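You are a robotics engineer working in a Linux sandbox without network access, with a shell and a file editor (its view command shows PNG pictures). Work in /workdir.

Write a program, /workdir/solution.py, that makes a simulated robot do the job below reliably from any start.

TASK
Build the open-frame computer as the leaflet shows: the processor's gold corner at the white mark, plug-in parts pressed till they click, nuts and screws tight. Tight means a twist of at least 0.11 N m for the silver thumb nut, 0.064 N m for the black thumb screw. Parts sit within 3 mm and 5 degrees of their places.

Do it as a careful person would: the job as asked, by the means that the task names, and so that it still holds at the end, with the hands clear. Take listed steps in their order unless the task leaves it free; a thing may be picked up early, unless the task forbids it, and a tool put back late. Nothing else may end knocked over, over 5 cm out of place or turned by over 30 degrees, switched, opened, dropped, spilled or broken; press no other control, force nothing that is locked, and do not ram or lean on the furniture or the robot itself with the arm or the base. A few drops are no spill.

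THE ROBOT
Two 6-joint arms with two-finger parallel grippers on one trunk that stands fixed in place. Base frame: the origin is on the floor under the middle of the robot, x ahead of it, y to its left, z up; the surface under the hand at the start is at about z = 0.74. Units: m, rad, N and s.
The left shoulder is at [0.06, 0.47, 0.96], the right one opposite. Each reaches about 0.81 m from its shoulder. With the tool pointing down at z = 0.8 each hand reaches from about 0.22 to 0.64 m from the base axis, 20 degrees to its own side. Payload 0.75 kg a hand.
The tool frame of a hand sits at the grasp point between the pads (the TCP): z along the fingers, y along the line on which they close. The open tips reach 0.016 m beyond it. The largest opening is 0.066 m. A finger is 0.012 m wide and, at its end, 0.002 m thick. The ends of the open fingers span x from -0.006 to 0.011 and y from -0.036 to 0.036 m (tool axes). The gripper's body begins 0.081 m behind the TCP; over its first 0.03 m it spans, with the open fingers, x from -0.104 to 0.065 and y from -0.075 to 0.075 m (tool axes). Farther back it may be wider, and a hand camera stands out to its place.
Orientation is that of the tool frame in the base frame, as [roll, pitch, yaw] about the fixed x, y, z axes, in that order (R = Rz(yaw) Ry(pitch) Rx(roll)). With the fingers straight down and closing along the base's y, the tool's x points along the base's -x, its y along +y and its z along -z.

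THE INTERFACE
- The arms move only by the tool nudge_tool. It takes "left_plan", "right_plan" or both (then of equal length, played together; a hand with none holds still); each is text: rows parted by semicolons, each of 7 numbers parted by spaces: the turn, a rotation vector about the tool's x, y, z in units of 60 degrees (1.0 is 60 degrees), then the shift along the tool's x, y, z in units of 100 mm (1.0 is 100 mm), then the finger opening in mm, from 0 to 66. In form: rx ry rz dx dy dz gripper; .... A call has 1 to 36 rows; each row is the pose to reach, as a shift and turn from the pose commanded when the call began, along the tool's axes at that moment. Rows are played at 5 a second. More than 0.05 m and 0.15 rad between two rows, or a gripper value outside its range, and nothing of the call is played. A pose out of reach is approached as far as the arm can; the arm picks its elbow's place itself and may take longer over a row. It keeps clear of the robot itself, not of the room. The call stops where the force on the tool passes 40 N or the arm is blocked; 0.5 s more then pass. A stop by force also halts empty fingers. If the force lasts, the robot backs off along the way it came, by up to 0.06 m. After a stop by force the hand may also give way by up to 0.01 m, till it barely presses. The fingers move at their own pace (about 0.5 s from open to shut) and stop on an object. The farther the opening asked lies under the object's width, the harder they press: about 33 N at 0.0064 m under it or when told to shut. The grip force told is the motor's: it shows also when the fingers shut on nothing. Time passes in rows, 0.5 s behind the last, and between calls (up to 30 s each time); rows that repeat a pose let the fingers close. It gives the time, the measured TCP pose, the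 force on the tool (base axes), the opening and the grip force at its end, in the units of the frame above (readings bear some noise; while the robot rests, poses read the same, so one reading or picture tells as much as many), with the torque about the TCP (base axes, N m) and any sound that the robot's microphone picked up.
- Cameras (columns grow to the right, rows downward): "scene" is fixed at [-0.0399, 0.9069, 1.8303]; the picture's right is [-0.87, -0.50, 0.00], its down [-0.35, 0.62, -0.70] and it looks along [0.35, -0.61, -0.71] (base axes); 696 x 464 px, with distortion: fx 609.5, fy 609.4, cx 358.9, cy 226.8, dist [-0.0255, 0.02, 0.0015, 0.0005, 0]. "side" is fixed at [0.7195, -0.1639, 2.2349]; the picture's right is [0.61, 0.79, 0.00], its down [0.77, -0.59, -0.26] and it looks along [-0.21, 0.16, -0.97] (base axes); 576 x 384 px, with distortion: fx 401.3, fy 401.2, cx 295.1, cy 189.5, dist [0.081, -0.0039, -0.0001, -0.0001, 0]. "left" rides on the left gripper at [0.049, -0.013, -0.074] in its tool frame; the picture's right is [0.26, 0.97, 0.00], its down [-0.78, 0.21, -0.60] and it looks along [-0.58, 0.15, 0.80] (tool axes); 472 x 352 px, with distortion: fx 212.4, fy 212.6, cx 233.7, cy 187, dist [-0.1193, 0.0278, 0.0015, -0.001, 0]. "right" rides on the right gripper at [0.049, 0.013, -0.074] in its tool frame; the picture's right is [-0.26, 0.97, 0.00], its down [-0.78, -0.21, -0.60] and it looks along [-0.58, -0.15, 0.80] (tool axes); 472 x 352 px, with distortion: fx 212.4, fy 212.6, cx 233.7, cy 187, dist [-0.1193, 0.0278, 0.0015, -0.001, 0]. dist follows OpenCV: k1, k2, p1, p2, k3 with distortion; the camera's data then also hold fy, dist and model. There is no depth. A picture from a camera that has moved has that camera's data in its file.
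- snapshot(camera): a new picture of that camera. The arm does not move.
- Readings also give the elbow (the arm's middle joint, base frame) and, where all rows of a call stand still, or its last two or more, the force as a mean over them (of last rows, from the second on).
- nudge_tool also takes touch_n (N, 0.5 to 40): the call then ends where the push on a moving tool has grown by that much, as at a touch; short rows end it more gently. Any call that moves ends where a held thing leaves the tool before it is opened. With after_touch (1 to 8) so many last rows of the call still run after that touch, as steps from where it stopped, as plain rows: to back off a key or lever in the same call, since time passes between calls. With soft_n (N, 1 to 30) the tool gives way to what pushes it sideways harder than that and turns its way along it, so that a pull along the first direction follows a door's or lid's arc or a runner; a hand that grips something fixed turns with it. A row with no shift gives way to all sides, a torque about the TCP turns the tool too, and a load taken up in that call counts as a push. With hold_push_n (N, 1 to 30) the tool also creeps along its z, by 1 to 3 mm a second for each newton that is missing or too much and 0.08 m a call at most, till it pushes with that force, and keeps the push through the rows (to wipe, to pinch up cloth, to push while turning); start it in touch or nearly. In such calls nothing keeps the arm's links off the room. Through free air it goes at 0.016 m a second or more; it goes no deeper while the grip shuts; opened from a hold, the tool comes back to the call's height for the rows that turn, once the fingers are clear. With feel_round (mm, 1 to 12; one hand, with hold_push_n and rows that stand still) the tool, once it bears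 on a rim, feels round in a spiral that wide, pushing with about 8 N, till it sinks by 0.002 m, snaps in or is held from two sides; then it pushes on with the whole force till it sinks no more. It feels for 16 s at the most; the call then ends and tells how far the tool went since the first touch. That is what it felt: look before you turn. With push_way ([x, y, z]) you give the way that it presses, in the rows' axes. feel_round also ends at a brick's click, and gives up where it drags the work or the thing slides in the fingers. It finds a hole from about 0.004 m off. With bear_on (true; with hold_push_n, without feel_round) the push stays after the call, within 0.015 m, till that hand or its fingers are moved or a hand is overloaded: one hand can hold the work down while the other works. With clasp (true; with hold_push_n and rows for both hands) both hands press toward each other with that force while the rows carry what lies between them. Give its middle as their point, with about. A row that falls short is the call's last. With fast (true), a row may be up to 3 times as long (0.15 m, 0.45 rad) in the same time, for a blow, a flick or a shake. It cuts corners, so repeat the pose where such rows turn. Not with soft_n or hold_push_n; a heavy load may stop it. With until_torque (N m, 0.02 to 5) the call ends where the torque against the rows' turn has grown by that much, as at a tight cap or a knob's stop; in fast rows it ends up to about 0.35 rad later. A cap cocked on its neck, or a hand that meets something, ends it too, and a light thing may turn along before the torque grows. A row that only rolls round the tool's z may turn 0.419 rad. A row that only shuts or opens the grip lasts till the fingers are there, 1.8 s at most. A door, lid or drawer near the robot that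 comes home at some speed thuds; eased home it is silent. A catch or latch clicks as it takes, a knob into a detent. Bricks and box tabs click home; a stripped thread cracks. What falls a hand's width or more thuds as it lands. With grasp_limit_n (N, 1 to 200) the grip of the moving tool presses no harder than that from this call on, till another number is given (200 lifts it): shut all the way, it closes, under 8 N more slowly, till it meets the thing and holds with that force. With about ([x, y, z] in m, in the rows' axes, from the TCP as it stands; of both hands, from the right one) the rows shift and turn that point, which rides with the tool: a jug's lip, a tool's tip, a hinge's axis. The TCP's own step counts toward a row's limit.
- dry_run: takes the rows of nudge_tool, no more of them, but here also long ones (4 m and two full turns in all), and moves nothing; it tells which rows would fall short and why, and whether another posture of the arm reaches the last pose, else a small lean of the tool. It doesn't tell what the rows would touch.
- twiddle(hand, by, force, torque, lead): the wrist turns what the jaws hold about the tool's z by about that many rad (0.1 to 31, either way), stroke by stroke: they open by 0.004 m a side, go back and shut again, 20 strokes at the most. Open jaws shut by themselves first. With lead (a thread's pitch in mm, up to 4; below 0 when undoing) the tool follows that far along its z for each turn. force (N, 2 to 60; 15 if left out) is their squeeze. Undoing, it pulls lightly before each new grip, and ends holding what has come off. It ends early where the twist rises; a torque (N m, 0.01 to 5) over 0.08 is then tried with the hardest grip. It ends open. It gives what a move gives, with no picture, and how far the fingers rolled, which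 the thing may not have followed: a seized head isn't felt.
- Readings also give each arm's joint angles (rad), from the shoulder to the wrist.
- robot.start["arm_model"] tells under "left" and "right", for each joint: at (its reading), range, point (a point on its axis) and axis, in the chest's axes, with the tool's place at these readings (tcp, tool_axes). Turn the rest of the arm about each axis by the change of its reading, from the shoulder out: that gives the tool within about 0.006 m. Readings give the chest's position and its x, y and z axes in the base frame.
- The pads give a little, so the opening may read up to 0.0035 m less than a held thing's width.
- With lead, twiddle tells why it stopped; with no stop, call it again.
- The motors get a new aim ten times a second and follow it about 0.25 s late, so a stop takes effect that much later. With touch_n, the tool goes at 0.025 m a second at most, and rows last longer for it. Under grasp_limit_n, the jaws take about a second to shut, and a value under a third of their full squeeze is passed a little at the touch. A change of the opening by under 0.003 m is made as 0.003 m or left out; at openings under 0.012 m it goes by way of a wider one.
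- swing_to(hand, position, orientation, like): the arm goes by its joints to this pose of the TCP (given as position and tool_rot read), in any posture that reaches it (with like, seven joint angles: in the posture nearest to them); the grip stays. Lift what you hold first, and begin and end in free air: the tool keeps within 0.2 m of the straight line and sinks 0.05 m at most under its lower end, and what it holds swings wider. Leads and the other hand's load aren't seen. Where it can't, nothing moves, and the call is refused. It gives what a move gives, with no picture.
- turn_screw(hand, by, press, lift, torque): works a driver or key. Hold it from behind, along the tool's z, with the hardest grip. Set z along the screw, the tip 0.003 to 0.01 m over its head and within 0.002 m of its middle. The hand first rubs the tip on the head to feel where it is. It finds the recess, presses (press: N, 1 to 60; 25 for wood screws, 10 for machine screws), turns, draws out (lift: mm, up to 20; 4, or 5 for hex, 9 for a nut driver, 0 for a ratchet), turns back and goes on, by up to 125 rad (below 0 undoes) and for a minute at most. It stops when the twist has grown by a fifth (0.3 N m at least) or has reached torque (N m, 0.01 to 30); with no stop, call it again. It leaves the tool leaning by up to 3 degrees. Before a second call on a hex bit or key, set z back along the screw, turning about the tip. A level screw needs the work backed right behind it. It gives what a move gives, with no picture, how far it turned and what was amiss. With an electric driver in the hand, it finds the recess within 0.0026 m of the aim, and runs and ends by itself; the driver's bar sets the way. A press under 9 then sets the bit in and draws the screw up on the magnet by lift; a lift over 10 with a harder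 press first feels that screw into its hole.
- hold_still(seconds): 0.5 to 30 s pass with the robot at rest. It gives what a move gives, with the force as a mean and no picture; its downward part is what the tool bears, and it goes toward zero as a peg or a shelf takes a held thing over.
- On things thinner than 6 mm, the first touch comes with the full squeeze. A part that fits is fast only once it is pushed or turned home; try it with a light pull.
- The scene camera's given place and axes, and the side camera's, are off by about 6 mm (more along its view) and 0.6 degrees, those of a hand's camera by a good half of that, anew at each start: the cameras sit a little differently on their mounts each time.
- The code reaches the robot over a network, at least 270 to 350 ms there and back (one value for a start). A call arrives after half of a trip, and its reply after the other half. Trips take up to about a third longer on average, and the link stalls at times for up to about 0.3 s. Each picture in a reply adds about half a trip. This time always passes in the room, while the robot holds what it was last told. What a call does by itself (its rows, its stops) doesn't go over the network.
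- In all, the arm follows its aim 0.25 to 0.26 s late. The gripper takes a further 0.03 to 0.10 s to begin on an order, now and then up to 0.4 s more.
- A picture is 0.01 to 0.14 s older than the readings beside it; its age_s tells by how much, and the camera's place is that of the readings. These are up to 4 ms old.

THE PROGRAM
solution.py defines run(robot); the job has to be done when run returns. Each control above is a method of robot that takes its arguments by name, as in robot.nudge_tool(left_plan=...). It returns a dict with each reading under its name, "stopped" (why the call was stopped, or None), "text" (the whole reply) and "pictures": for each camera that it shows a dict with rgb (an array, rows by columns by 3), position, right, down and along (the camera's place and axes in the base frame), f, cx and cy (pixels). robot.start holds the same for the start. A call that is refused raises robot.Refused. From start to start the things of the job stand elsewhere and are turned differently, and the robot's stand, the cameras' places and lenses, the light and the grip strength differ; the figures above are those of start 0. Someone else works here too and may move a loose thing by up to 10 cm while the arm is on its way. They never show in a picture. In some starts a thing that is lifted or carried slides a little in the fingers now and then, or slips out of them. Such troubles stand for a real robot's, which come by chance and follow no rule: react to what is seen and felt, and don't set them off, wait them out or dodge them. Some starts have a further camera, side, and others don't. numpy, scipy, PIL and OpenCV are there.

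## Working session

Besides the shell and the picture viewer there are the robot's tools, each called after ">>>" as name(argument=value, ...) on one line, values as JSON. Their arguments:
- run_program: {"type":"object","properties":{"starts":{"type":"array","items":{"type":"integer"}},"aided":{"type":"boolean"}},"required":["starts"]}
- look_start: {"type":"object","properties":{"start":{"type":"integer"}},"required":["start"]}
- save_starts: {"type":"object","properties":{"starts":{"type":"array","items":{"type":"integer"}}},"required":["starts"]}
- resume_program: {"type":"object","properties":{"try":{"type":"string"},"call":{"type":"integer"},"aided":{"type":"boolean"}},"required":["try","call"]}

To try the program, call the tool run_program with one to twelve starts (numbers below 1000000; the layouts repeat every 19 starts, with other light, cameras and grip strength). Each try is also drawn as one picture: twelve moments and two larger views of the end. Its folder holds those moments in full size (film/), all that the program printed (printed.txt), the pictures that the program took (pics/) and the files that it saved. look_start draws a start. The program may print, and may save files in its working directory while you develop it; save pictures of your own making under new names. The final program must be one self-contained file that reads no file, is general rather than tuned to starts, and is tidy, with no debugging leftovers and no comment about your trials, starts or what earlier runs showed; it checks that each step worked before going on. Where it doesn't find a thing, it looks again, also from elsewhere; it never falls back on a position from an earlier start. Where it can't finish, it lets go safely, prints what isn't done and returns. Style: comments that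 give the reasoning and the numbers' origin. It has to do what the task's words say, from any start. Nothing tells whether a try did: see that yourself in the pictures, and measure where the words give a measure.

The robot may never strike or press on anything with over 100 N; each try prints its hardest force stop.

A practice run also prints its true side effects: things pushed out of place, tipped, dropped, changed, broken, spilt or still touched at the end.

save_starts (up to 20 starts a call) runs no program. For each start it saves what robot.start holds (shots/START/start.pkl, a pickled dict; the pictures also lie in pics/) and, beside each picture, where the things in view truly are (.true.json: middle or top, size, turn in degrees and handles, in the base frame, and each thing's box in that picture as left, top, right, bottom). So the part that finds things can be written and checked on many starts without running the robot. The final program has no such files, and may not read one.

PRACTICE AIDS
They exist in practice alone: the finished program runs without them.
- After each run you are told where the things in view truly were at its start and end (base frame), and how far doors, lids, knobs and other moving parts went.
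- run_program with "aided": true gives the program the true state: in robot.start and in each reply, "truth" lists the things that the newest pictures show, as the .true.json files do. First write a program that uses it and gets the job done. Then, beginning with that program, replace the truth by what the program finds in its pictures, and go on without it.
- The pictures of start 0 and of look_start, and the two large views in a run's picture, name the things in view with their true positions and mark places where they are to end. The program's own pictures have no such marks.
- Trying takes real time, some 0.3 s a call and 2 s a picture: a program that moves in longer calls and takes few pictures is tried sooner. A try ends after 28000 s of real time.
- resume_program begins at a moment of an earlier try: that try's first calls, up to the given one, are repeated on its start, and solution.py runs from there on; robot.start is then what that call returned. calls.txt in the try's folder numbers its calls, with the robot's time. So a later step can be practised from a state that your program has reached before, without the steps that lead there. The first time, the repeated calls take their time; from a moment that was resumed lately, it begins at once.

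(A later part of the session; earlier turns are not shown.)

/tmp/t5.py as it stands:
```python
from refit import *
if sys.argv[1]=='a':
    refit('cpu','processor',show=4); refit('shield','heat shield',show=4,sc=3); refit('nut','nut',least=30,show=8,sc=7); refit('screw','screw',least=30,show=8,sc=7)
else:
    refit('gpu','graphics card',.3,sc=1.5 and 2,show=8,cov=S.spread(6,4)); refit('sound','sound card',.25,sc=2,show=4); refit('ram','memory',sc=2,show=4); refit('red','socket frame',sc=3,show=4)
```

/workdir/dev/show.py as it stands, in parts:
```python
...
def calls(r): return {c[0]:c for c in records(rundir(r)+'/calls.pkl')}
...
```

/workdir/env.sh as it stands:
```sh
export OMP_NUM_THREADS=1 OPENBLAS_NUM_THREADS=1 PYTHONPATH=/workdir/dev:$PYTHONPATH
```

>>> run_program(starts=[171,180,184,188,185,178,176,181,173,172,183,189], aided=true)

```text
start 171: the program ran to its end; ended at 2550 s after 969 calls; force stops 0; side effects: none; picture: runs/030_start171/film.png
truly, at the start (base frame, m): processor middle [0.284, 0.387, 0.756], turned -90.0 degrees; red socket frame middle [0.362, -0.255, 0.757], turned -90.0 degrees; cooler fan middle [0.409, 0.383, 0.792], turned -90.0 degrees; silver thumb nut middle [0.289, -0.178, 0.749], turned -22.0 degrees; silver thumb nut middle [0.303, -0.228, 0.753], turned 112.0 degrees; gold heat shield middle [0.344, 0.387, 0.752], turned -90.0 degrees; memory module middle [0.349, 0.292, 0.765], turned -90.0 degrees; memory module middle [0.35, 0.244, 0.765], turned -90.0 degrees; tower cooler middle [0.71, 0.345, 0.776], turned 101.0 degrees; sound card middle [0.439, -0.328, 0.8], turned -90.0 degrees; graphics card middle [0.606, -0.264, 0.762], turned -96.0 degrees; black thumb screw middle [0.263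, -0.358, 0.753], turned 54.0 degrees; black thumb screw middle [0.312, -0.406, 0.753], turned 115.0 degrees; purple system disk middle [0.499, 0.258, 0.796], turned -90.0 degrees; open computer frame middle [0.407, 0.01, 0.801], turned -90.0 degrees; card holder middle [0.412, -0.3, 0.761], turned -90.0 degrees
truly, at the end (base frame, m): processor middle [0.354, -0.012, 0.763], turned -90.0 degrees; red socket frame middle [0.354, -0.013, 0.767], turned 90.0 degrees; cooler fan middle [0.32, -0.013, 0.844], turned -90.0 degrees; silver thumb nut middle [0.354, 0.032, 0.777], turned -53.0 degrees; silver thumb nut middle [0.354, -0.056, 0.777], turned 20.0 degrees; gold heat shield middle [0.407, -0.012, 0.768], turned -90.0 degrees; memory module middle [0.359, 0.078, 0.78], turned -90.0 degrees; memory module middle [0.359, 0.107, 0.779], turned 90.0 degrees; tower cooler middle [0.34, -0.013, 0.827], turned -90.0 degrees; sound card middle [0.515, -0.07, 0.812], turned -90.0 degrees; graphics card middle [0.46, -0.042, 0.812], turned -90.0 degrees; black thumb screw middle [0.453, -0.129, 0.868], turned 148.0 degrees; black thumb screw middle [0.516, -0.129, 0.868], turned -97.0 degrees; purple system disk middle [0.469, 0.154, 0.8], turned -90.0 degrees; memory holder middle [0.399, 0.335, 0.754], turned -90.0 degrees; card holder middle [0.431, -0.323, 0.761], turned -92.0 degrees
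failed: []

start 180: the program ran to its end; ended at 3290 s after 1360 calls; force stops 0; side effects: none; picture: runs/030_start180/film.png
truly, at the start (base frame, m): processor middle [0.295, 0.385, 0.756], turned -91.0 degrees; red socket frame middle [0.362, -0.255, 0.757], turned -90.0 degrees; cooler fan middle [0.42, 0.377, 0.792], turned -91.0 degrees; silver thumb nut middle [0.243, -0.197, 0.749], turned -87.0 degrees; silver thumb nut middle [0.294, -0.281, 0.753], turned 134.0 degrees; gold heat shield middle [0.355, 0.384, 0.752], turned -91.0 degrees; memory module middle [0.358, 0.289, 0.765], turned -91.0 degrees; memory module middle [0.357, 0.241, 0.765], turned -91.0 degrees; tower cooler middle [0.6, 0.349, 0.78], turned -24.0 degrees; sound card middle [0.439, -0.328, 0.8], turned -90.0 degrees; graphics card middle [0.572, -0.27, 0.764], turned 19.0 degrees; black thumb screw middle [0.269, -0.331, 0.753], turned 61.0 degrees; black thumb screw middle [0.328, -0.4, 0.753], turned 13.0 degrees; purple system disk middle [0.508, 0.251, 0.796], turned -91.0 degrees; open computer frame middle [0.407, 0.01, 0.801], turned -90.0 degrees; card holder middle [0.412, -0.3, 0.761], turned -90.0 degrees
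truly, at the end (base frame, m): processor middle [0.354, -0.012, 0.763], turned -90.0 degrees; red socket frame middle [0.354, -0.013, 0.767], turned 90.0 degrees; cooler fan middle [0.379, 0.379, 0.767], turned -84.0 degrees; silver thumb nut middle [0.355, 0.032, 0.777], turned -128.0 degrees; silver thumb nut middle [0.355, -0.056, 0.777], turned -19.0 degrees; gold heat shield middle [0.408, -0.012, 0.768], turned -90.0 degrees; memory module middle [0.36, 0.079, 0.779], turned -90.0 degrees; memory module middle [0.36, 0.105, 0.779], turned -90.0 degrees; tower cooler middle [0.34, -0.013, 0.827], turned -90.0 degrees; sound card middle [0.515, -0.07, 0.812], turned -90.0 degrees; graphics card middle [0.46, -0.042, 0.812], turned -90.0 degrees; black thumb screw middle [0.516, -0.129, 0.868], turned 149.0 degrees; black thumb screw middle [0.453, -0.129, 0.868], turned -81.0 degrees; purple system disk middle [0.47, 0.154, 0.8], turned -90.0 degrees; memory holder middle [0.41, 0.328, 0.754], turned -91.0 degrees; card holder middle [0.403, -0.301, 0.761], turned -89.0 degrees
cooler: the cooler is not where it was; trying again
cooler: the cooler could not be turned the right way up; trying again
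fan: stopped in row 4 (left hand): the held thing left the tool; the commanded pose is now the measured one; trying again
fan: the fingers do not hold the part; trying again
fan: the fingers do not hold the part; trying again
fan: something is in the way of the hand; trying again
fan: the fingers do not hold the part; trying again
fan: the fingers do not hold the part; trying again
fan: something is in the way of the hand; trying again
graphics card: stopped in row 21 (right hand): the held thing left the tool; the commanded pose is now the measured one; trying again
graphics card: the graphics card does not sit in its place; trying again
failed: ['fan']

start 184: the program ran to its end; ended at 3416 s after 1361 calls; force stops 0; side effects: none; picture: runs/030_start184/film.png
truly, at the start (base frame, m): processor middle [0.285, 0.389, 0.756], turned -87.0 degrees; red socket frame middle [0.362, -0.255, 0.757], turned -90.0 degrees; cooler fan middle [0.41, 0.391, 0.792], turned -87.0 degrees; silver thumb nut middle [0.292, -0.215, 0.753], turned -90.0 degrees; silver thumb nut middle [0.247, -0.255, 0.747], turned -137.0 degrees; gold heat shield middle [0.345, 0.392, 0.752], turned -87.0 degrees; memory module middle [0.355, 0.297, 0.765], turned -87.0 degrees; memory module middle [0.358, 0.249, 0.765], turned -87.0 degrees; tower cooler middle [0.593, 0.4, 0.776], turned 88.0 degrees; sound card middle [0.439, -0.328, 0.8], turned -90.0 degrees; graphics card middle [0.591, -0.262, 0.762], turned 87.0 degrees; black thumb screw middle [0.263, -0.304, 0.753], turned 63.0 degrees; black thumb screw middle [0.345, -0.397, 0.753], turned 46.0 degrees; purple system disk middle [0.507, 0.271, 0.796], turned -87.0 degrees; open computer frame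 middle [0.407, 0.01, 0.801], turned -90.0 degrees; card holder middle [0.412, -0.3, 0.761], turned -90.0 degrees
truly, at the end (base frame, m): processor middle [0.354, -0.013, 0.763], turned -90.0 degrees; red socket frame middle [0.355, -0.013, 0.767], turned -90.0 degrees; cooler fan middle [0.319, -0.013, 0.844], turned -89.0 degrees; silver thumb nut middle [0.354, -0.057, 0.777], turned 163.0 degrees; silver thumb nut middle [0.354, 0.031, 0.777], turned 113.0 degrees; gold heat shield middle [0.407, -0.012, 0.768], turned -90.0 degrees; memory module middle [0.359, 0.079, 0.78], turned -90.0 degrees; memory module middle [0.359, 0.106, 0.78], turned -90.0 degrees; tower cooler middle [0.34, -0.013, 0.827], turned -90.0 degrees; sound card middle [0.515, -0.07, 0.812], turned -90.0 degrees; graphics card middle [0.46, -0.042, 0.812], turned -89.0 degrees; black thumb screw middle [0.468, -0.131, 0.87], turned 8.0 degrees; black thumb screw middle [0.453, -0.129, 0.868], turned -55.0 degrees; purple system disk middle [0.469, 0.154, 0.8], turned -90.0 degrees; memory holder middle [0.403, 0.341, 0.754], turned -87.0 degrees; card holder middle [0.399, -0.302, 0.761], turned -92.0 degrees
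cooler: stopped in row 5 (left hand): the held thing left the tool; the commanded pose is now the measured one; trying again
cooler: no place to look from; trying again
screw 2: the screw does not go in; trying again
screw 2: the screw is not on its thread; trying again
screw 2: the screw is not on its thread; trying again
failed: ['screw 2']

start 188: the program ran to its end; ended at 3728 s after 1336 calls; force stops 2, the hardest at 45 N; side effects: rig screw0 on the floor; pad blue lead a was pushed out of place; pad blue lead was pushed out of place; picture: runs/030_start188/film.png
truly, at the start (base frame, m): processor middle [0.248, 0.428, 0.756], turned -83.0 degrees; red socket frame middle [0.312, -0.205, 0.757], turned -90.0 degrees; cooler fan middle [0.373, 0.438, 0.792], turned -83.0 degrees; silver thumb nut middle [0.259, -0.199, 0.753], turned 156.0 degrees; silver thumb nut middle [0.204, -0.239, 0.748], turned 55.0 degrees; gold heat shield middle [0.308, 0.435, 0.752], turned -83.0 degrees; memory module middle [0.324, 0.341, 0.765], turned -83.0 degrees; memory module middle [0.33, 0.294, 0.765], turned -83.0 degrees; tower cooler middle [0.532, 0.429, 0.781], turned -111.0 degrees; sound card middle [0.389, -0.278, 0.8], turned -90.0 degrees; graphics card middle [0.468, -0.249, 0.8], turned -90.0 degrees; black thumb screw middle [0.227, -0.295, 0.753], turned 30.0 degrees; black thumb screw middle [0.232, -0.36, 0.753], turned -132.0 degrees; purple system disk middle [0.478, 0.325, 0.796], turned -83.0 degrees; open computer frame middle [0.357, 0.06, 0.801], turned -90.0 degrees; card holder middle [0.362, -0.25, 0.761], turned -90.0 degrees
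truly, at the end (base frame, m): processor middle [0.306, 0.034, 0.763], turned -90.0 degrees; red socket frame middle [0.306, 0.033, 0.767], turned 90.0 degrees; cooler fan middle [0.271, 0.034, 0.844], turned -89.0 degrees; silver thumb nut middle [0.201, -0.24, 0.747], turned 54.0 degrees; gold heat shield middle [0.36, 0.034, 0.768], turned -90.0 degrees; memory module middle [0.311, 0.109, 0.764], turned 90.0 degrees; memory module middle [0.318, 0.108, 0.774], turned -61.0 degrees; tower cooler middle [0.292, 0.034, 0.827], turned -90.0 degrees; sound card middle [0.467, -0.024, 0.812], turned -90.0 degrees; graphics card middle [0.412, 0.005, 0.812], turned -90.0 degrees; black thumb screw middle [0.405, -0.083, 0.868], turned -109.0 degrees; purple system disk middle [0.422, 0.2, 0.8], turned -90.0 degrees; memory holder middle [0.369, 0.388, 0.754], turned -83.0 degrees; green jack plug middle [0.467, 0.548, 0.747], turned -101.0 degrees; green jack plug middle [0.467, 0.592, 0.747], turned -111.0 degrees; yellow jack plug middle [0.467, 0.618, 0.747], turned -114.0 degrees
processor: stopped in row 5 (left hand): the held thing left the tool; the commanded pose is now the measured one; trying again
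nut 2: something is in the way of the hand; trying again
nut 2: something is in the way of the hand; trying again
nut 2: something is in the way of the hand; trying again
nut 2: something is in the way of the hand; trying again
nut 2: something is in the way of the hand; trying again
nut 2: something is in the way of the hand; trying again
nut 2: something is in the way of the hand; trying again
cooler: something is in the way of the hand; trying again
cooler: the cooler is not where it was; trying again
screw 1: something is in the way of the hand; trying again
screw 2: something is in the way of the hand; trying again
screw 2: something is in the way of the hand; trying again
screw 2: the screw is not on its thread; trying again
screw 2: no way to take the screw to its place; trying again
screw 2: no way to take the screw to its place; trying again
screw 2: no way to take the screw to its place; trying again
failed: ['nut 2', 'screw 2']

start 185: the program ran to its end; ended at 2686 s after 1005 calls; force stops 0; side effects: none; picture: runs/030_start185/film.png
truly, at the start (base frame, m): processor middle [0.294, 0.448, 0.756], turned -98.0 degrees; red socket frame middle [0.362, -0.205, 0.757], turned -90.0 degrees; cooler fan middle [0.417, 0.426, 0.792], turned -98.0 degrees; silver thumb nut middle [0.278, -0.19, 0.753], turned 103.0 degrees; silver thumb nut middle [0.264, -0.242, 0.753], turned -77.0 degrees; gold heat shield middle [0.354, 0.44, 0.752], turned -98.0 degrees; memory module middle [0.345, 0.345, 0.765], turned -98.0 degrees; memory module middle [0.338, 0.298, 0.765], turned -98.0 degrees; tower cooler middle [0.55, 0.446, 0.78], turned -106.0 degrees; sound card middle [0.439, -0.278, 0.8], turned -90.0 degrees; graphics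 card middle [0.579, -0.249, 0.781], turned 77.0 degrees; black thumb screw middle [0.297, -0.28, 0.759], turned -90.0 degrees; black thumb screw middle [0.278, -0.32, 0.753], turned -22.0 degrees; purple system disk middle [0.489, 0.289, 0.796], turned -98.0 degrees; open computer frame middle [0.407, 0.06, 0.801], turned -90.0 degrees; card holder middle [0.412, -0.25, 0.761], turned -90.0 degrees
truly, at the end (base frame, m): processor middle [0.355, 0.037, 0.763], turned -90.0 degrees; red socket frame middle [0.355, 0.037, 0.767], turned 90.0 degrees; cooler fan middle [0.32, 0.037, 0.844], turned -90.0 degrees; silver thumb nut middle [0.355, 0.081, 0.777], turned -96.0 degrees; silver thumb nut middle [0.355, -0.007, 0.777], turned 143.0 degrees; gold heat shield middle [0.408, 0.037, 0.768], turned 90.0 degrees; memory module middle [0.36, 0.128, 0.779], turned -90.0 degrees; memory module middle [0.36, 0.155, 0.779], turned -90.0 degrees; tower cooler middle [0.34, 0.037, 0.827], turned -90.0 degrees; sound card middle [0.515, -0.021, 0.812], turned -90.0 degrees; graphics card middle [0.46, 0.008, 0.812], turned -90.0 degrees; black thumb screw middle [0.516, -0.08, 0.868], turned 61.0 degrees; black thumb screw middle [0.453, -0.08, 0.868], turned -77.0 degrees; purple system disk middle [0.47, 0.203, 0.8], turned -91.0 degrees; memory holder middle [0.4, 0.378, 0.754], turned -98.0 degrees; blue jack plug middle [0.517, -0.523, 0.747], turned 94.0 degrees
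failed: []

start 178: the program ran to its end; ended at 2837 s after 1110 calls; force stops 0; side effects: none; picture: runs/030_start178/film.png
truly, at the start (base frame, m): processor middle [0.279, 0.37, 0.756], turned -86.0 degrees; red socket frame middle [0.362, -0.255, 0.757], turned -90.0 degrees; cooler fan middle [0.404, 0.373, 0.792], turned -86.0 degrees; silver thumb nut middle [0.292, -0.215, 0.753], turned -90.0 degrees; silver thumb nut middle [0.251, -0.272, 0.749], turned -92.0 degrees; gold heat shield middle [0.339, 0.374, 0.752], turned -86.0 degrees; memory module middle [0.35, 0.279, 0.765], turned -86.0 degrees; memory module middle [0.353, 0.231, 0.765], turned -86.0 degrees; tower cooler middle [0.58, 0.405, 0.78], turned -147.0 degrees; sound card middle [0.44, -0.328, 0.8], turned -90.0 degrees; graphics card middle [0.563, -0.226, 0.789], turned 43.0 degrees; black thumb screw middle [0.27, -0.312, 0.753], turned 58.0 degrees; black thumb screw middle [0.264, -0.398, 0.753], turned 3.0 degrees; purple system disk middle [0.502, 0.254, 0.796], turned -86.0 degrees; card holder middle [0.412, -0.3, 0.761], turned -90.0 degrees; open computer frame middle [0.407, 0.01, 0.801], turned -90.0 degrees
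truly, at the end (base frame, m): processor middle [0.353, -0.014, 0.763], turned -90.0 degrees; red socket frame middle [0.352, -0.015, 0.767], turned -90.0 degrees; cooler fan middle [0.351, 0.346, 0.765], turned -87.0 degrees; silver thumb nut middle [0.353, -0.058, 0.777], turned -63.0 degrees; silver thumb nut middle [0.353, 0.03, 0.777], turned 176.0 degrees; gold heat shield middle [0.406, -0.014, 0.768], turned -90.0 degrees; memory module middle [0.358, 0.078, 0.781], turned -90.0 degrees; memory module middle [0.358, 0.105, 0.779], turned 90.0 degrees; tower cooler middle [0.338, -0.014, 0.827], turned -90.0 degrees; sound card middle [0.513, -0.072, 0.812], turned -90.0 degrees; graphics card middle [0.608, -0.136, 0.786], turned 34.0 degrees; black thumb screw middle [0.451, -0.131, 0.868], turned -94.0 degrees; black thumb screw middle [0.514, -0.131, 0.868], turned -112.0 degrees; purple system disk middle [0.468, 0.152, 0.8], turned -90.0 degrees; memory holder middle [0.398, 0.324, 0.754], turned -87.0 degrees; card holder middle [0.412, -0.301, 0.761], turned -90.0 degrees
nut 2: no way to take the nut to its place; trying again
nut 2: no way to take the nut to its place; trying again
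fan: stopped in row 5 (left hand): the held thing left the tool; the commanded pose is now the measured one; trying again
fan: the fan is not where it was; trying again
fan: the fan is not where it was; trying again
fan: the fingers do not hold the part; trying again
fan: the fingers do not hold the part; trying again
fan: the fingers do not hold the part; trying again
fan: the fingers do not hold the part; trying again
graphics card: stopped in row 12 (right hand): the held thing left the tool; the commanded pose is now the measured one; trying again
graphics card: no way to take the graphics card to its place; trying again
graphics card: no way to take the graphics card to its place; trying again
graphics card: no way to take the graphics card to its place; trying again
graphics card: no way to take the graphics card to its place; trying again
graphics card: no way to take the graphics card to its place; trying again
graphics card: no way to take the graphics card to its place; trying again
failed: ['fan', 'graphics card']

start 176: the program ran to its end; ended at 4220 s after 1656 calls; force stops 1, the hardest at 40 N; side effects: rig screw1 on the floor; picture: runs/030_start176/film.png
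truly, at the start (base frame, m): processor middle [0.275, 0.284, 0.756], turned -93.0 degrees; red socket frame middle [0.376, -0.359, 0.757], turned -87.0 degrees; cooler fan middle [0.4, 0.273, 0.792], turned -93.0 degrees; silver thumb nut middle [0.281, -0.28, 0.749], turned 4.0 degrees; silver thumb nut middle [0.307, -0.372, 0.753], turned -87.0 degrees; gold heat shield middle [0.335, 0.281, 0.752], turned -93.0 degrees; memory module middle [0.336, 0.186, 0.765], turned -93.0 degrees; memory module middle [0.334, 0.138, 0.765], turned -93.0 degrees; tower cooler middle [0.539, 0.321, 0.781], turned 146.0 degrees; sound card middle [0.457, -0.428, 0.8], turned -87.0 degrees; graphics card middle [0.657, -0.459, 0.758], turned -74.0 degrees; black thumb screw middle [0.253, -0.434, 0.747], turned -90.0 degrees; black thumb screw middle [0.285, -0.479, 0.753], turned -13.0 degrees; purple system disk middle [0.484, 0.144, 0.796], turned -93.0 degrees; open computer frame middle [0.407, -0.09, 0.801], turned -90.0 degrees; memory holder middle [0.388, 0.223, 0.754], turned -93.0 degrees
truly, at the end (base frame, m): processor middle [0.355, -0.113, 0.763], turned -90.0 degrees; red socket frame middle [0.354, -0.114, 0.767], turned -89.0 degrees; cooler fan middle [0.32, -0.114, 0.844], turned -89.0 degrees; silver thumb nut middle [0.355, -0.069, 0.777], turned 92.0 degrees; silver thumb nut middle [0.355, -0.157, 0.777], turned -110.0 degrees; gold heat shield middle [0.408, -0.113, 0.768], turned 90.0 degrees; memory module middle [0.359, -0.022, 0.779], turned 90.0 degrees; memory module middle [0.36, 0.037, 0.759], turned -90.0 degrees; tower cooler middle [0.34, -0.114, 0.827], turned -89.0 degrees; sound card middle [0.515, -0.171, 0.812], turned -89.0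 degrees; graphics card middle [0.46, -0.143, 0.812], turned -90.0 degrees; black thumb screw middle [0.453, -0.23, 0.868], turned -100.0 degrees; purple system disk middle [0.469, 0.053, 0.8], turned -90.0 degrees; card holder middle [0.415, -0.404, 0.761], turned -89.0 degrees; green jack plug middle [0.517, 0.442, 0.747], turned -151.0 degrees; yellow jack plug middle [0.521, 0.468, 0.747], turned 133.0 degrees
memory 2: the memory does not sit in its place; trying again
memory 2: no way to take the memory to its place; trying again
memory 2: no way to take the memory to its place; trying again
memory 2: no way to take the memory to its place; trying again
memory 2: no way to take the memory to its place; trying again
memory 2: no way to take the memory to its place; trying again
memory 2: no way to take the memory to its place; trying again
graphics card: the graphics card has slipped out; trying again
graphics card: the graphics card has slipped out; trying again
graphics card: the graphics card has slipped out; trying again
graphics card: the graphics card has slipped out; trying again
graphics card: stopped in row 12 (right hand): the held thing left the tool; the commanded pose is now the measured one; trying again
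screw 2: the fingers do not hold the part; trying again
screw 2: the fingers do not hold the part; trying again
failed: ['memory 2', 'screw 2']

start 181: the program ran to its end; ended at 2587 s after 1003 calls; force stops 0; side effects: none; picture: runs/030_start181/film.png
truly, at the start (base frame, m): processor middle [0.297, 0.375, 0.756], turned -90.0 degrees; red socket frame middle [0.362, -0.255, 0.757], turned -90.0 degrees; cooler fan middle [0.6, 0.421, 0.786], turned 121.0 degrees; silver thumb nut middle [0.309, -0.215, 0.753], turned -172.0 degrees; silver thumb nut middle [0.25, -0.281, 0.749], turned -86.0 degrees; gold heat shield middle [0.357, 0.375, 0.752], turned -90.0 degrees; memory module middle [0.362, 0.28, 0.765], turned -90.0 degrees; memory module middle [0.362, 0.232, 0.765], turned -90.0 degrees; tower cooler middle [0.512, 0.37, 0.807], turned -90.0 degrees; sound card middle [0.439, -0.328, 0.8], turned -90.0 degrees; graphics card middle [0.517, -0.299, 0.8], turned -90.0 degrees; black thumb screw middle [0.297, -0.33, 0.759], turned -90.0 degrees; black thumb screw middle [0.27, -0.363, 0.753], turned 65.0 degrees; purple system disk middle [0.512, 0.245, 0.796], turned -90.0 degrees; open computer frame middle [0.407, 0.01, 0.801], turned -90.0 degrees; card holder middle [0.412, -0.3, 0.761], turned -90.0 degrees
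truly, at the end (base frame, m): processor middle [0.354, -0.012, 0.763], turned -90.0 degrees; red socket frame middle [0.355, -0.011, 0.767], turned -90.0 degrees; cooler fan middle [0.319, -0.012, 0.844], turned 90.0 degrees; silver thumb nut middle [0.355, -0.056, 0.777], turned 93.0 degrees; silver thumb nut middle [0.355, 0.032, 0.777], turned 158.0 degrees; gold heat shield middle [0.408, -0.012, 0.768], turned 90.0 degrees; memory module middle [0.36, 0.079, 0.78], turned 90.0 degrees; memory module middle [0.36, 0.106, 0.779], turned -90.0 degrees; tower cooler middle [0.34, -0.012, 0.827], turned -90.0 degrees; sound card middle [0.515, -0.07, 0.812], turned -90.0 degrees; graphics card middle [0.46, -0.042, 0.812], turned -90.0 degrees; black thumb screw middle [0.516, -0.129, 0.868], turned 131.0 degrees; black thumb screw middle [0.453, -0.129, 0.868], turned -93.0 degrees; purple system disk middle [0.47, 0.154, 0.8], turned -91.0 degrees; memory holder middle [0.412, 0.321, 0.754], turned -90.0 degrees; card holder middle [0.411, -0.3, 0.761], turned -90.0 degrees
nut 2: no way to take the nut to its place; trying again
fan: the fan does not go in; trying again
failed: []

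start 173: the program ran to its end; ended at 2422 s after 894 calls; force stops 0; side effects: none; picture: runs/030_start173/film.png
truly, at the start (base frame, m): processor middle [0.297, 0.325, 0.756], turned -90.0 degrees; red socket frame middle [0.362, -0.305, 0.757], turned -90.0 degrees; cooler fan middle [0.593, 0.296, 0.786], turned -94.0 degrees; silver thumb nut middle [0.286, -0.243, 0.753], turned -34.0 degrees; silver thumb nut middle [0.292, -0.315, 0.753], turned -90.0 degrees; gold heat shield middle [0.357, 0.325, 0.752], turned -90.0 degrees; memory module middle [0.362, 0.23, 0.765], turned -90.0 degrees; memory module middle [0.362, 0.182, 0.765], turned -90.0 degrees; tower cooler middle [0.512, 0.32, 0.807], turned -90.0 degrees; sound card middle [0.439, -0.378, 0.8], turned -90.0 degrees; graphics card middle [0.57, -0.351, 0.764], turned 171.0 degrees; black thumb screw middle [0.271, -0.373, 0.753], turned -146.0 degrees; black thumb screw middle [0.255, -0.415, 0.747], turned -68.0 degrees; purple system disk middle [0.512, 0.195, 0.796], turned -90.0 degrees; open computer frame middle [0.407, -0.04, 0.801], turned -90.0 degrees; card holder middle [0.412, -0.35, 0.761], turned -90.0 degrees
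truly, at the end (base frame, m): processor middle [0.354, -0.063, 0.763], turned -90.0 degrees; red socket frame middle [0.354, -0.064, 0.767], turned -90.0 degrees; cooler fan middle [0.319, -0.063, 0.844], turned -16.0 degrees; silver thumb nut middle [0.355, -0.107, 0.777], turned -162.0 degrees; silver thumb nut middle [0.355, -0.019, 0.777], turned 146.0 degrees; gold heat shield middle [0.408, -0.063, 0.768], turned 90.0 degrees; memory module middle [0.359, 0.029, 0.779], turned 90.0 degrees; memory module middle [0.359, 0.056, 0.779], turned 90.0 degrees; tower cooler middle [0.34, -0.063, 0.827], turned -90.0 degrees; sound card middle [0.516, -0.121, 0.812], turned -90.0 degrees; graphics card middle [0.46, -0.093, 0.812], turned -90.0 degrees; black thumb screw middle [0.453, -0.18, 0.868], turned -67.0 degrees; black thumb screw middle [0.516, -0.18, 0.868], turned 27.0 degrees; purple system disk middle [0.469, 0.103, 0.8], turned -90.0 degrees; card holder middle [0.411, -0.35, 0.761], turned -90.0 degrees; green jack plug middle [0.517, 0.448, 0.747], turned -101.0 degrees
failed: []

start 172: the program ran to its end; ended at 2344 s after 881 calls; force stops 0; side effects: none; picture: runs/030_start172/film.png
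truly, at the start (base frame, m): processor middle [0.3, 0.277, 0.756], turned -88.0 degrees; red socket frame middle [0.372, -0.366, 0.757], turned -95.0 degrees; cooler fan middle [0.425, 0.277, 0.792], turned -88.0 degrees; silver thumb nut middle [0.32, -0.307, 0.753], turned 43.0 degrees; silver thumb nut middle [0.273, -0.358, 0.753], turned -89.0 degrees; gold heat shield middle [0.36, 0.279, 0.752], turned -88.0 degrees; memory module middle [0.368, 0.184, 0.765], turned -88.0 degrees; memory module middle [0.37, 0.137, 0.765], turned -88.0 degrees; tower cooler middle [0.601, 0.292, 0.776], turned 79.0 degrees; sound card middle [0.443, -0.445, 0.8], turned -95.0 degrees; graphics card middle [0.508, -0.294, 0.778], turned 173.0 degrees; black thumb screw middle [0.301, -0.435, 0.759], turned -95.0 degrees; black thumb screw middle [0.27, -0.479, 0.753], turned 62.0 degrees; purple system disk middle [0.52, 0.155, 0.796], turned -88.0 degrees; open computer frame middle [0.407, -0.09, 0.801], turned -90.0 degrees; card holder middle [0.418, -0.415, 0.761], turned -95.0 degrees
truly, at the end (base frame, m): processor middle [0.354, -0.113, 0.763], turned -90.0 degrees; red socket frame middle [0.354, -0.113, 0.767], turned 90.0 degrees; cooler fan middle [0.319, -0.113, 0.844], turned -89.0 degrees; silver thumb nut middle [0.355, -0.156, 0.777], turned -11.0 degrees; silver thumb nut middle [0.355, -0.068, 0.777], turned 138.0 degrees; gold heat shield middle [0.408, -0.112, 0.768], turned -90.0 degrees; memory module middle [0.36, -0.02, 0.779], turned 90.0 degrees; memory module middle [0.36, 0.007, 0.779], turned 90.0 degrees; tower cooler middle [0.34, -0.113, 0.827], turned -89.0 degrees; sound card middle [0.515, -0.17, 0.812], turned -90.0 degrees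; graphics card middle [0.46, -0.142, 0.812], turned -90.0 degrees; black thumb screw middle [0.516, -0.229, 0.868], turned 138.0 degrees; black thumb screw middle [0.453, -0.229, 0.868], turned -119.0 degrees; purple system disk middle [0.47, 0.054, 0.8], turned -91.0 degrees; card holder middle [0.418, -0.415, 0.761], turned -95.0 degrees; yellow jack plug middle [0.517, 0.468, 0.747], turned -114.0 degrees
failed: []

start 183: the program ran to its end; ended at 4568 s after 1747 calls; force stops 0; side effects: none; picture: runs/030_start183/film.png
truly, at the start (base frame, m): processor middle [0.29, 0.376, 0.756], turned -87.0 degrees; red socket frame middle [0.362, -0.255, 0.757], turned -90.0 degrees; cooler fan middle [0.415, 0.376, 0.792], turned -87.0 degrees; silver thumb nut middle [0.304, -0.227, 0.753], turned -179.0 degrees; silver thumb nut middle [0.274, -0.273, 0.753], turned 25.0 degrees; gold heat shield middle [0.35, 0.378, 0.752], turned -87.0 degrees; memory module middle [0.36, 0.284, 0.765], turned -87.0 degrees; memory module middle [0.362, 0.236, 0.765], turned -87.0 degrees; tower cooler middle [0.579, 0.386, 0.78], turned -156.0 degrees; sound card middle [0.439, -0.328, 0.8], turned -90.0 degrees; graphics card middle [0.56, -0.239, 0.786], turned 27.0 degrees; black thumb screw middle [0.297, -0.33, 0.759], turned -90.0 degrees; black thumb screw middle [0.271, -0.359, 0.753], turned 60.0 degrees; purple system disk middle [0.511, 0.256, 0.796], turned -87.0 degrees; open computer frame middle [0.407, 0.01, 0.801], turned -90.0 degrees; card holder middle [0.412, -0.3, 0.761], turned -90.0 degrees
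truly, at the end (base frame, m): processor middle [0.353, -0.014, 0.763], turned -90.0 degrees; red socket frame middle [0.352, -0.013, 0.767], turned 90.0 degrees; cooler fan middle [0.317, -0.014, 0.844], turned -90.0 degrees; silver thumb nut middle [0.353, -0.058, 0.777], turned -10.0 degrees; silver thumb nut middle [0.353, 0.03, 0.777], turned -102.0 degrees; gold heat shield middle [0.406, -0.014, 0.768], turned -90.0 degrees; memory module middle [0.358, 0.078, 0.779], turned 90.0 degrees; memory module middle [0.358, 0.104, 0.779], turned -90.0 degrees; tower cooler middle [0.338, -0.014, 0.827], turned -90.0 degrees; sound card middle [0.513, -0.072, 0.812], turned -91.0 degrees; graphics card middle [0.458, -0.044, 0.812], turned -90.0 degrees; black thumb screw middle [0.311, -0.338, 0.759], turned -80.0 degrees; black thumb screw middle [0.45, -0.131, 0.868], turned 122.0 degrees; purple system disk middle [0.468, 0.152, 0.8], turned -91.0 degrees; memory holder middle [0.408, 0.327, 0.754], turned -88.0 degrees; card holder middle [0.426, -0.303, 0.761], turned -88.0 degrees
processor: the processor does not sit in its place; trying again
processor: something is in the way of the hand; trying again
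socket frame: something is in the way of the hand; trying again
nut 1: something is in the way of the hand; trying again
nut 1: something is in the way of the hand; trying again
nut 1: the nut is not on its thread; trying again
heat shield: something is in the way of the hand; trying again
screw 1: something is in the way of the hand; trying again
screw 1: no way to take the screw to its place; trying again
screw 1: the fingers do not hold the part; trying again
screw 2: the screw was not found; trying again
failed: ['screw 2']

start 189: the program ran to its end; ended at 1849 s after 681 calls; force stops 0; side effects: none; picture: runs/030_start189/film.png
truly, at the start (base frame, m): processor middle [0.247, 0.425, 0.756], turned -90.0 degrees; red socket frame middle [0.317, -0.204, 0.757], turned -91.0 degrees; cooler fan middle [0.372, 0.42, 0.792], turned -90.0 degrees; silver thumb nut middle [0.236, -0.12, 0.749], turned 3.0 degrees; silver thumb nut middle [0.239, -0.177, 0.753], turned 43.0 degrees; gold heat shield middle [0.307, 0.425, 0.752], turned -90.0 degrees; memory module middle [0.312, 0.33, 0.765], turned -90.0 degrees; memory module middle [0.312, 0.282, 0.765], turned -90.0 degrees; tower cooler middle [0.537, 0.453, 0.781], turned 0.0 degrees; sound card middle [0.393, -0.279, 0.8], turned -91.0 degrees; graphics card middle [0.472, -0.252, 0.8], turned -91.0 degrees; black thumb screw middle [0.221, -0.256, 0.753], turned -168.0 degrees; black thumb screw middle [0.221, -0.301, 0.753], turned -167.0 degrees; purple system disk middle [0.462, 0.295, 0.796], turned -90.0 degrees; open computer frame middle [0.357, 0.06, 0.801], turned -90.0 degrees; card holder middle [0.366, -0.25, 0.761], turned -91.0 degrees
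truly, at the end (base frame, m): processor middle [0.255, 0.426, 0.756], turned -90.0 degrees; red socket frame middle [0.304, 0.037, 0.767], turned 90.0 degrees; cooler fan middle [0.419, 0.42, 0.767], turned -89.0 degrees; silver thumb nut middle [0.305, 0.081, 0.781], turned -66.0 degrees; silver thumb nut middle [0.305, -0.007, 0.777], turned -91.0 degrees; gold heat shield middle [0.349, 0.425, 0.752], turned -91.0 degrees; memory module middle [0.319, 0.33, 0.765], turned -91.0 degrees; memory module middle [0.318, 0.282, 0.765], turned -91.0 degrees; tower cooler middle [0.543, 0.453, 0.781], turned 2.0 degrees; sound card middle [0.393, -0.279, 0.8], turned -91.0 degrees; graphics card middle [0.472, -0.252, 0.8], turned -91.0 degrees; black thumb screw middle [0.221, -0.255, 0.753], turned 106.0 degrees; black thumb screw middle [0.221, -0.3, 0.753], turned 106.0 degrees; purple system disk middle [0.468, 0.294, 0.796], turned -91.0 degrees; memory holder middle [0.37, 0.37, 0.754], turned -91.0 degrees; green jack plug middle [0.467, 0.548, 0.747], turned -101.0 degrees
processor: something is in the way of the hand; trying again
processor: something is in the way of the hand; trying again
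processor: something is in the way of the hand; trying again
processor: something is in the way of the hand; trying again
processor: something is in the way of the hand; trying again
processor: something is in the way of the hand; trying again
processor: something is in the way of the hand; trying again
nut 2: the nut was not found; trying again
nut 2: the fingers do not hold the part; trying again
nut 2: something is in the way of the hand; trying again
nut 2: something is in the way of the hand; trying again
nut 2: something is in the way of the hand; trying again
nut 2: something is in the way of the hand; trying again
nut 2: something is in the way of the hand; trying again
heat shield: the heat shield is not where it was; trying again
heat shield: no way to take the heat shield to its place; trying again
heat shield: no way to take the heat shield to its place; trying again
heat shield: no way to take the heat shield to its place; trying again
heat shield: no way to take the heat shield to its place; trying again
heat shield: no way to take the heat shield to its place; trying again
heat shield: no way to take the heat shield to its place; trying again
failed: ['processor', 'nut 2', 'heat shield']
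```

```bash
cd /workdir; cat dev/lg.sh; cat dev/show.py; for s in 180 178 184 188 176; do echo == $s; grep -B4 "TROUBLE.*\(slipped\|left the tool\)" runs/030_start$s/log.txt | grep -v "^--\|nudge_tool\|settle\|fits" | cut -c1-170; done
```

```text
#!/bin/bash
# lg.sh RUN START FROM TO [all]
f=runs/0$1_start$2/log.txt
if [ -z "$5" ]; then cut -c1-175 $f | awk -v a=$3 -v b=$4 '$1>=a && $1<=b' | grep -v " fits \| looked \| refit \| seek \| MARK "; else cut -c1-175 $f | awk -v a=$3 -v b=$4 '$1>=a && $1<=b'; fi
"""show.py RUN n,n,n [names] [half] : pictures of a run with the fitted models"""
from replay import *
from mock import Mock
import os
S=build.load('z'); _c=os.getcwd(); os.chdir('/tmp'); exec(open('/workdir/dev/wrap.py').read(),S.__dict__); os.chdir(_c)
import replay; replay.S=S
def records(f):
    with open(f,'rb') as h:
        while True:
            try: yield pickle.load(h)
            except EOFError: return
def rundir(r): return r if os.path.isdir(r) else glob.glob(f'/workdir/runs/*{r.split("_")[0]}_start{r.split("_")[1]}')[0]
def views(r): return {v['n']:v for v in records(rundir(r)+'/views.pkl')}
def calls(r): return {c[0]:c for c in records(rundir(r)+'/calls.pkl')}
def bench(r,rec,cls=None):
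    B=(cls or getattr(S,'Builder',S.Handler))(Mock(int(rundir(r).split('start')[-1].split('_')[0])%19)); S.restore_state(B,rec['state']); return B,B.arms[rec['side']=='right']
def zoomed(v,p,names,half=.05,size=380):
    px,d=v.project(np.array(p)); r=half*v.f/d; sc=size/2/r; k=4 if sc>3 else 2
    im=overlay(v,names,k) if names else cv2.resize((255*(v.rgb/255.)**(1/1.4)).astype(np.uint8),None,fx=k,fy=k,interpolation=cv2.INTER_CUBIC); c=(px+.5)*k
    return np.ascontiguousarray(cv2.warpAffine(im,np.array([[sc/k,0,size/2-c[0]*sc/k],[0,sc/k,size/2-c[1]*sc/k]]),(size,size))[::-1,::-1])
def grid(ims,cols=4):
    ims=list(ims)
    while len(ims)%cols and len(ims)>cols: ims.append(ims[0]*0)
    save(np.vstack([np.hstack(ims[i:i+cols]) for i in range(0,len(ims),cols)]))
def label(im,t): cv2.putText(im,str(t),(4,16),0,.55,(255,255,0),1); return im
def truths(r,name):
    for n,c in calls(r).items():
        for t in c[3].get('truth') or []:
            if name in t['name']: yield n,t['centre'],t['yaw'],t['tilt']
if __name__=='__main__':
    ims=[]; names=sys.argv[2].split(','); half=float(sys.argv[3])/1000
    for spec in sys.argv[1].split('+'):
        r,ns=spec.split(':'); V=views(r)
        for n in (min(V,key=lambda k:abs(k-int(x))) for x in ns.split(",")):
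            B,arm=bench(r,V[n]); B.link.robot.snapshot=lambda camera:{'pictures':{camera:V[n]['pic']}}
            th=[B.things[k] for k in names]; v=B.refresh(B.glance(arm,*[t for t in th if t.found]))
            nm=[k for k in names if k in v.scene] if len(sys.argv)<5 else []
            ims.append(label(zoomed(v,S.apply(th[0].T,th[0].part.shape.centre),nm,half) if half else np.ascontiguousarray(overlay(v,nm or [arm.side+' fingers'],1)[::-1,::-1][40:-40,40:-40]),f'{r} {n}'))
    grid(ims,4 if half else 3)
== 180
713 1702 shut 24.2 25
715 1704 lifted 24.2 [0.7 0.5 1.7 -0.4 -0.3 -0]
717 1711 TROUBLE fan stopped in row 4 (left hand): the held thing left the tool; the commanded pose is now the measured one
904 2137 swing 0.15@-68 0.16@-79 0.16@-56 0.05@-90 0.11@-31 0.10@-42
904 2137 lifted 2.2 [-102.9 0 -35.7 0 -55.9 0]
904 2137 LEG graphics card right 5.57 False [0.048 0.206 -0.977] [0.073 -0.789 -0.61] [0.601 -0.53 0.816] [0 -1 0] True 
905 2145 TROUBLE graphics card stopped in row 21 (right hand): the held thing left the tool; the commanded pose is now the measured one
== 178
627 1675 shut 24.2 25
628 1677 TROUBLE fan stopped in row 5 (left hand): the held thing left the tool; the commanded pose is now the measured one
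789 2035 shut 2.2 1.5
791 2040 TROUBLE graphics card stopped in row 12 (right hand): the held thing left the tool; the commanded pose is now the measured one
== 184
513 1323 shut 43.7 44
515 1325 lifted 43.7 [-1.5 -0.5 -1.5 -0.3 -0.4 0]
516 1329 TROUBLE cooler stopped in row 5 (left hand): the held thing left the tool; the commanded pose is now the measured one
== 188
35 116 lid? 32.8 [253.3 430.4 759]
38 122 shut 33 34.2
40 124 lifted 33 [0.248 -0.073 0.815 -0.203 -0.301 0.08]
42 134 TROUBLE processor stopped in row 5 (left hand): the held thing left the tool; the commanded pose is now the measured one
== 176
972 2427 shut 5.8 1.5
973 2428 TROUBLE graphics card the graphics card has slipped out
993 2469 shut 5.7 1.5
994 2471 TROUBLE graphics card the graphics card has slipped out
1013 2511 shut 6.2 1.5
1014 2513 TROUBLE graphics card the graphics card has slipped out
1027 2541 shut 5.9 1.5
1028 2543 TROUBLE graphics card the graphics card has slipped out
1044 2578 swing 0.21@-27 0.14@-25 0.16@-28 0.01@-69 0.15@-28 -0.05@-90
1044 2578 lifted 3.1 [-49.6 -0 -9.7 0 -26.7 -0]
1044 2578 LEG graphics card right 5.38 False [-0.017 0.015 -1] [-0.372 0.34 -0.864] [0.563 -0.349 0.821] [0 -1 0] True 
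1046 2588 TROUBLE graphics card stopped in row 12 (right hand): the held thing left the tool; the commanded pose is now the measured one
```

```bash
cd /workdir; dev/lg.sh 30 189 20 75 | cut -c1-150; echo; grep -h "blocked" runs/030_start*/log.txt | wc -l; for s in 171 172 173 176 178 180 181 183 184 185 188 189; do echo -n "$s: "; grep -c blocked runs/030_start$s/log.txt; done | tr '\n' ' '; grep -h "blocked" runs/030_start183/log.txt | cut -c1-100 | head -40
```

```text
21 83 marks n1.10@243,-178 s0.57@232,-259 s0.57@237,-308 n0.37@242,-120 s0.34@305,-264 s0.31@265,-348 n0.00@220,-290 n0.00@216,-326 n-0.10@231,-226
22 91 not found []
22 91 STEP processor
24 95 gold [1.5 0.2 0.2 0.2]
24 95 LEG processor left 3.56 True [-0.017 0.012 -1] [0.001 0.001 -1] [0.309 0.038 0.762] [0.001 0.001 1] True 
27 108 confirm processor 0.474
29 110 settle [-0.5 -2.2 -28.5] [-0.572 0.104 -0.803]
30 112 settle [0.6 -2.6 -24.7] [-0.5 -0.4 -1.2]
30 112 TROUBLE processor something is in the way of the hand
38 128 again 0.59/1.23 0.58/1.25
40 132 gold [1.5 0.2 0.3 0.2]
40 132 LEG processor left 18.4 False [0 -0 -1] [0 -0 -1] [0.219 0.422 0.755] [-0.015 -0.023 1] True SHOVE
40 132    truth processor 132 [0.247 0.425 0.756] -90 0 [0.754 0.759]
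40 132    truth processor 132 [0.247 0.425 0.756] -90 0 [0.754 0.759]
42 169 confirm processor 0.514
44 174 settle [0.5 -0.5 -13.1] [-0.238 -0.432 -0.376]
46 177 settle [0.3 -0.4 -2.6] [0.038 -0.187 -0.041]
48 180 settle [0.7 -1.2 -1.1] [0.042 -0.354 -0.012]
49 183 settle [-1.7 0.2 0.4] [-0.051 0.046 0.17]
50 185 settle [-0.319 -0.768 0.396] [-0.159 -0.125 -0.06]
51 188 shove [-0.876 -0.658 -0.441] [2.4 1.2 -2.2] [-30.9 -4.2 0.3] 0.529
52 189 shoved [-6.7 1.4 -1.4] 0.115 [5.9 -0.6 -5.2]
55 193    truth processor 193 [0.255 0.426 0.756] -90 0 [0.754 0.759]
55 193    truth processor 193 [0.255 0.426 0.756] -90 0 [0.754 0.759]
59 204 again 0.26/0.77 0.25/0.85
65 221 gold [1.4 0.2 0.3 0.2]
65 221 LEG processor left 9.86 True [-0.165 -0.057 -0.985] [-0.131 0.001 -0.991] [0.308 0.038 0.762] [-0 0.002 1] True 
67 226 confirm processor 0.518
68 230 blocked [-27.5 -2.9 0.9] [4.2 0.2 -3.5]
69 232 TROUBLE processor something is in the way of the hand

43
171: 0 172: 0 173: 1 176: 0 178: 4 180: 5 181: 0 183: 10 184: 0 185: 0 188: 11 189: 12 92 262 blocked [-2.1 -1 -5.8] [-2.2 -3.9 9.3]
117 322 blocked [-0.2 -1.1 -5.4] [-9.8 -6.8 13.5]
177 454 blocked [-0.6 0.5 -4.8] [-5.3 -5.6 13.1]
199 504 blocked [-0.6 -0.9 -3.2] [-2.6 -2.2 12.6]
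353 875 blocked [0.3 -1.5 -2.5] [2 3.7 9.1]
361 895 blocked [4 -3.7 -2.8] [-1.2 3 10.9]
495 1200 blocked [-1.6 0.9 -3.9] [1.2 -0.9 11.8]
598 1472 blocked [-1.9 3.4 -3.3] [-5.4 -1.2 10.7]
1160 2871 blocked [-3.9 2.2 -4.1] [2.7 -4.1 16.5]
1303 3277 blocked [-2.5 1.3 -1.9] [-0.2 -3.5 9.9]
```

```bash
cd /workdir; . ./env.sh; cd dev; cat t5.py | head -40; cat > fr.py <<'EOF'
from show import *
import re
np.set_printoptions(suppress=True,precision=1,linewidth=200)
for r in sys.argv[1:]:
  for d in sorted(glob.glob(f'/workdir/runs/{r}_start*')):
    C=calls(d); L=open(d+'/log.txt').read().split('\n'); out={}
    for l in L:
        w=l.split()
        if len(w)>3 and w[2] in('settle','blocked'):
            n=int(w[0]); 
            while C[n][1]!='nudge_tool': n-=1
            side='left' if 'left_plan' in C[n][2] else 'right'
            off=[float(x) for x in l.split('[')[1].split(']')[0].split()]
            out.setdefault(side,[]).append([*C[n][3][side+'_contact_force'],*off])
    print(d[-3:],*[f"{s[0]} n{len(a)} F sd{np.std(a,0)[:3]} z50,95,99 {np.percentile(np.array(a)[:,2],[50,95,99])} off med{np.median(np.abs(a),0)[3:]} |" for s,a in sorted(out.items())])
EOF
timeout 280 python3 fr.py 030
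```

```text
from show import *
np.set_printoptions(suppress=True,precision=3,linewidth=200)
r='29_169'; C=calls(r); V=views(r)
for n0,n1 in ((256,266),(283,285)):
  B,arm=bench(r,V[n0]); cmd=arm.command
  for n in range(n0+1,n1):
    c=C[n]; o=c[3]
    if 'right_plan' in c[2]:
        R=np.array([[float(x) for x in row.split()] for row in c[2]['right_plan'].split(';')]); T=cmd@S.pose(S.turn(R[:,:3]*np.pi/3),R[:,3:6]/10); cmd=T[-1]
        arm.reply=o; q=arm.ik(arm.reading()); qc=arm.ik(cmd)
        pts=S.apply(arm.reading(),S.BODY.cloud(.01)); pc=S.apply(cmd,S.BODY.cloud(.01))
        print(n,len(R),o['right_position'],o['right_contact_force'],'q',q.round(2),'off',(q-qc-arm.sag(q))*1e3//1,'gap',(1e3*S.STAND.distance(pts,.1).min()).round(),(1e3*S.STAND.distance(pc,.1).min()).round())
171 l n55 F sd[3.1 2.7 1.6] z50,95,99 [-1.2  1.3  2.5] off med[0.8 0.6 1.9] | r n78 F sd[3.5 2.7 1.5] z50,95,99 [-1.6  0.9  1.5] off med[0.8 0.7 1.6] |
172 l n69 F sd[2.8 3.6 1.7] z50,95,99 [-1.9  0.5  0.7] off med[0.9 0.9 1.6] | r n51 F sd[3.5 2.5 1.9] z50,95,99 [-1.2  0.6  1.1] off med[0.7 0.6 1.2] |
173 l n45 F sd[3.3 3.8 2.1] z50,95,99 [-1.   0.8  1.5] off med[0.6 0.7 2.1] | r n82 F sd[3.8 2.9 2. ] z50,95,99 [-1.   1.   3.5] off med[0.8 0.7 1.6] |
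176 l n99 F sd[4.2 5.6 1.5] z50,95,99 [-1.4  0.4  1.7] off med[1.  0.9 2. ] | r n138 F sd[5.2 1.8 2. ] z50,95,99 [-1.4  1.3  2.2] off med[0.8 0.7 1.4] |
178 l n90 F sd[3.  2.9 3.6] z50,95,99 [-1.4  8.1 11.7] off med[1.  1.  2.5] | r n89 F sd[4.4 4.1 1.5] z50,95,99 [-1.3  0.9  1.3] off med[0.8 0.7 2.2] |
180 l n130 F sd[3.9 2.4 3.4] z50,95,99 [-1.1  5.7 11.3] off med[1.  1.1 2.4] | r n102 F sd[3.7 2.9 2.6] z50,95,99 [-1.4  1.4  2.2] off med[0.8 0.7 1.8] |
181 l n78 F sd[2.7 3.1 1.4] z50,95,99 [-1.4  0.8  1.2] off med[0.7 0.9 2.1] | r n85 F sd[4.3 3.6 1.7] z50,95,99 [-1.2  1.   2. ] off med[0.9 0.8 1.8] |
183 l n103 F sd[4.2 3.1 2.3] z50,95,99 [-1.7  0.7  4.1] off med[1.  0.9 1.7] | r n134 F sd[3.7 3.5 4.3] z50,95,99 [ 0.4  9.5 13.4] off med[0.9 1.  2. ] |
184 l n111 F sd[4.  3.2 1.7] z50,95,99 [-1.8  0.7  1.7] off med[0.9 1.2 2.5] | r n129 F sd[4.9 3.7 1.8] z50,95,99 [-1.6  1.3  2.5] off med[0.9 0.7 1.9] |
185 l n68 F sd[3.6 2.1 1.3] z50,95,99 [-1.1  0.8  1.2] off med[0.8 0.7 1.4] | r n78 F sd[3.8 3.6 1.4] z50,95,99 [-1.2  0.9  1.3] off med[0.9 0.5 1.5] |
188 l n60 F sd[3.9 2.7 1.9] z50,95,99 [-1.7  0.4  0.8] off med[1.  0.6 1.5] | r n103 F sd[3.  3.  4.7] z50,95,99 [-1.3 12.3 14.4] off med[0.9 0.9 1.9] |
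189 l n18 F sd[2.4 1.9 2. ] z50,95,99 [-1.1  2.7  2.9] off med[22.7  2.5  1.1] | r n53 F sd[3.3 4.1 3.2] z50,95,99 [-0.7  6.6  9.1] off med[1.3 0.8 2.2] |
```

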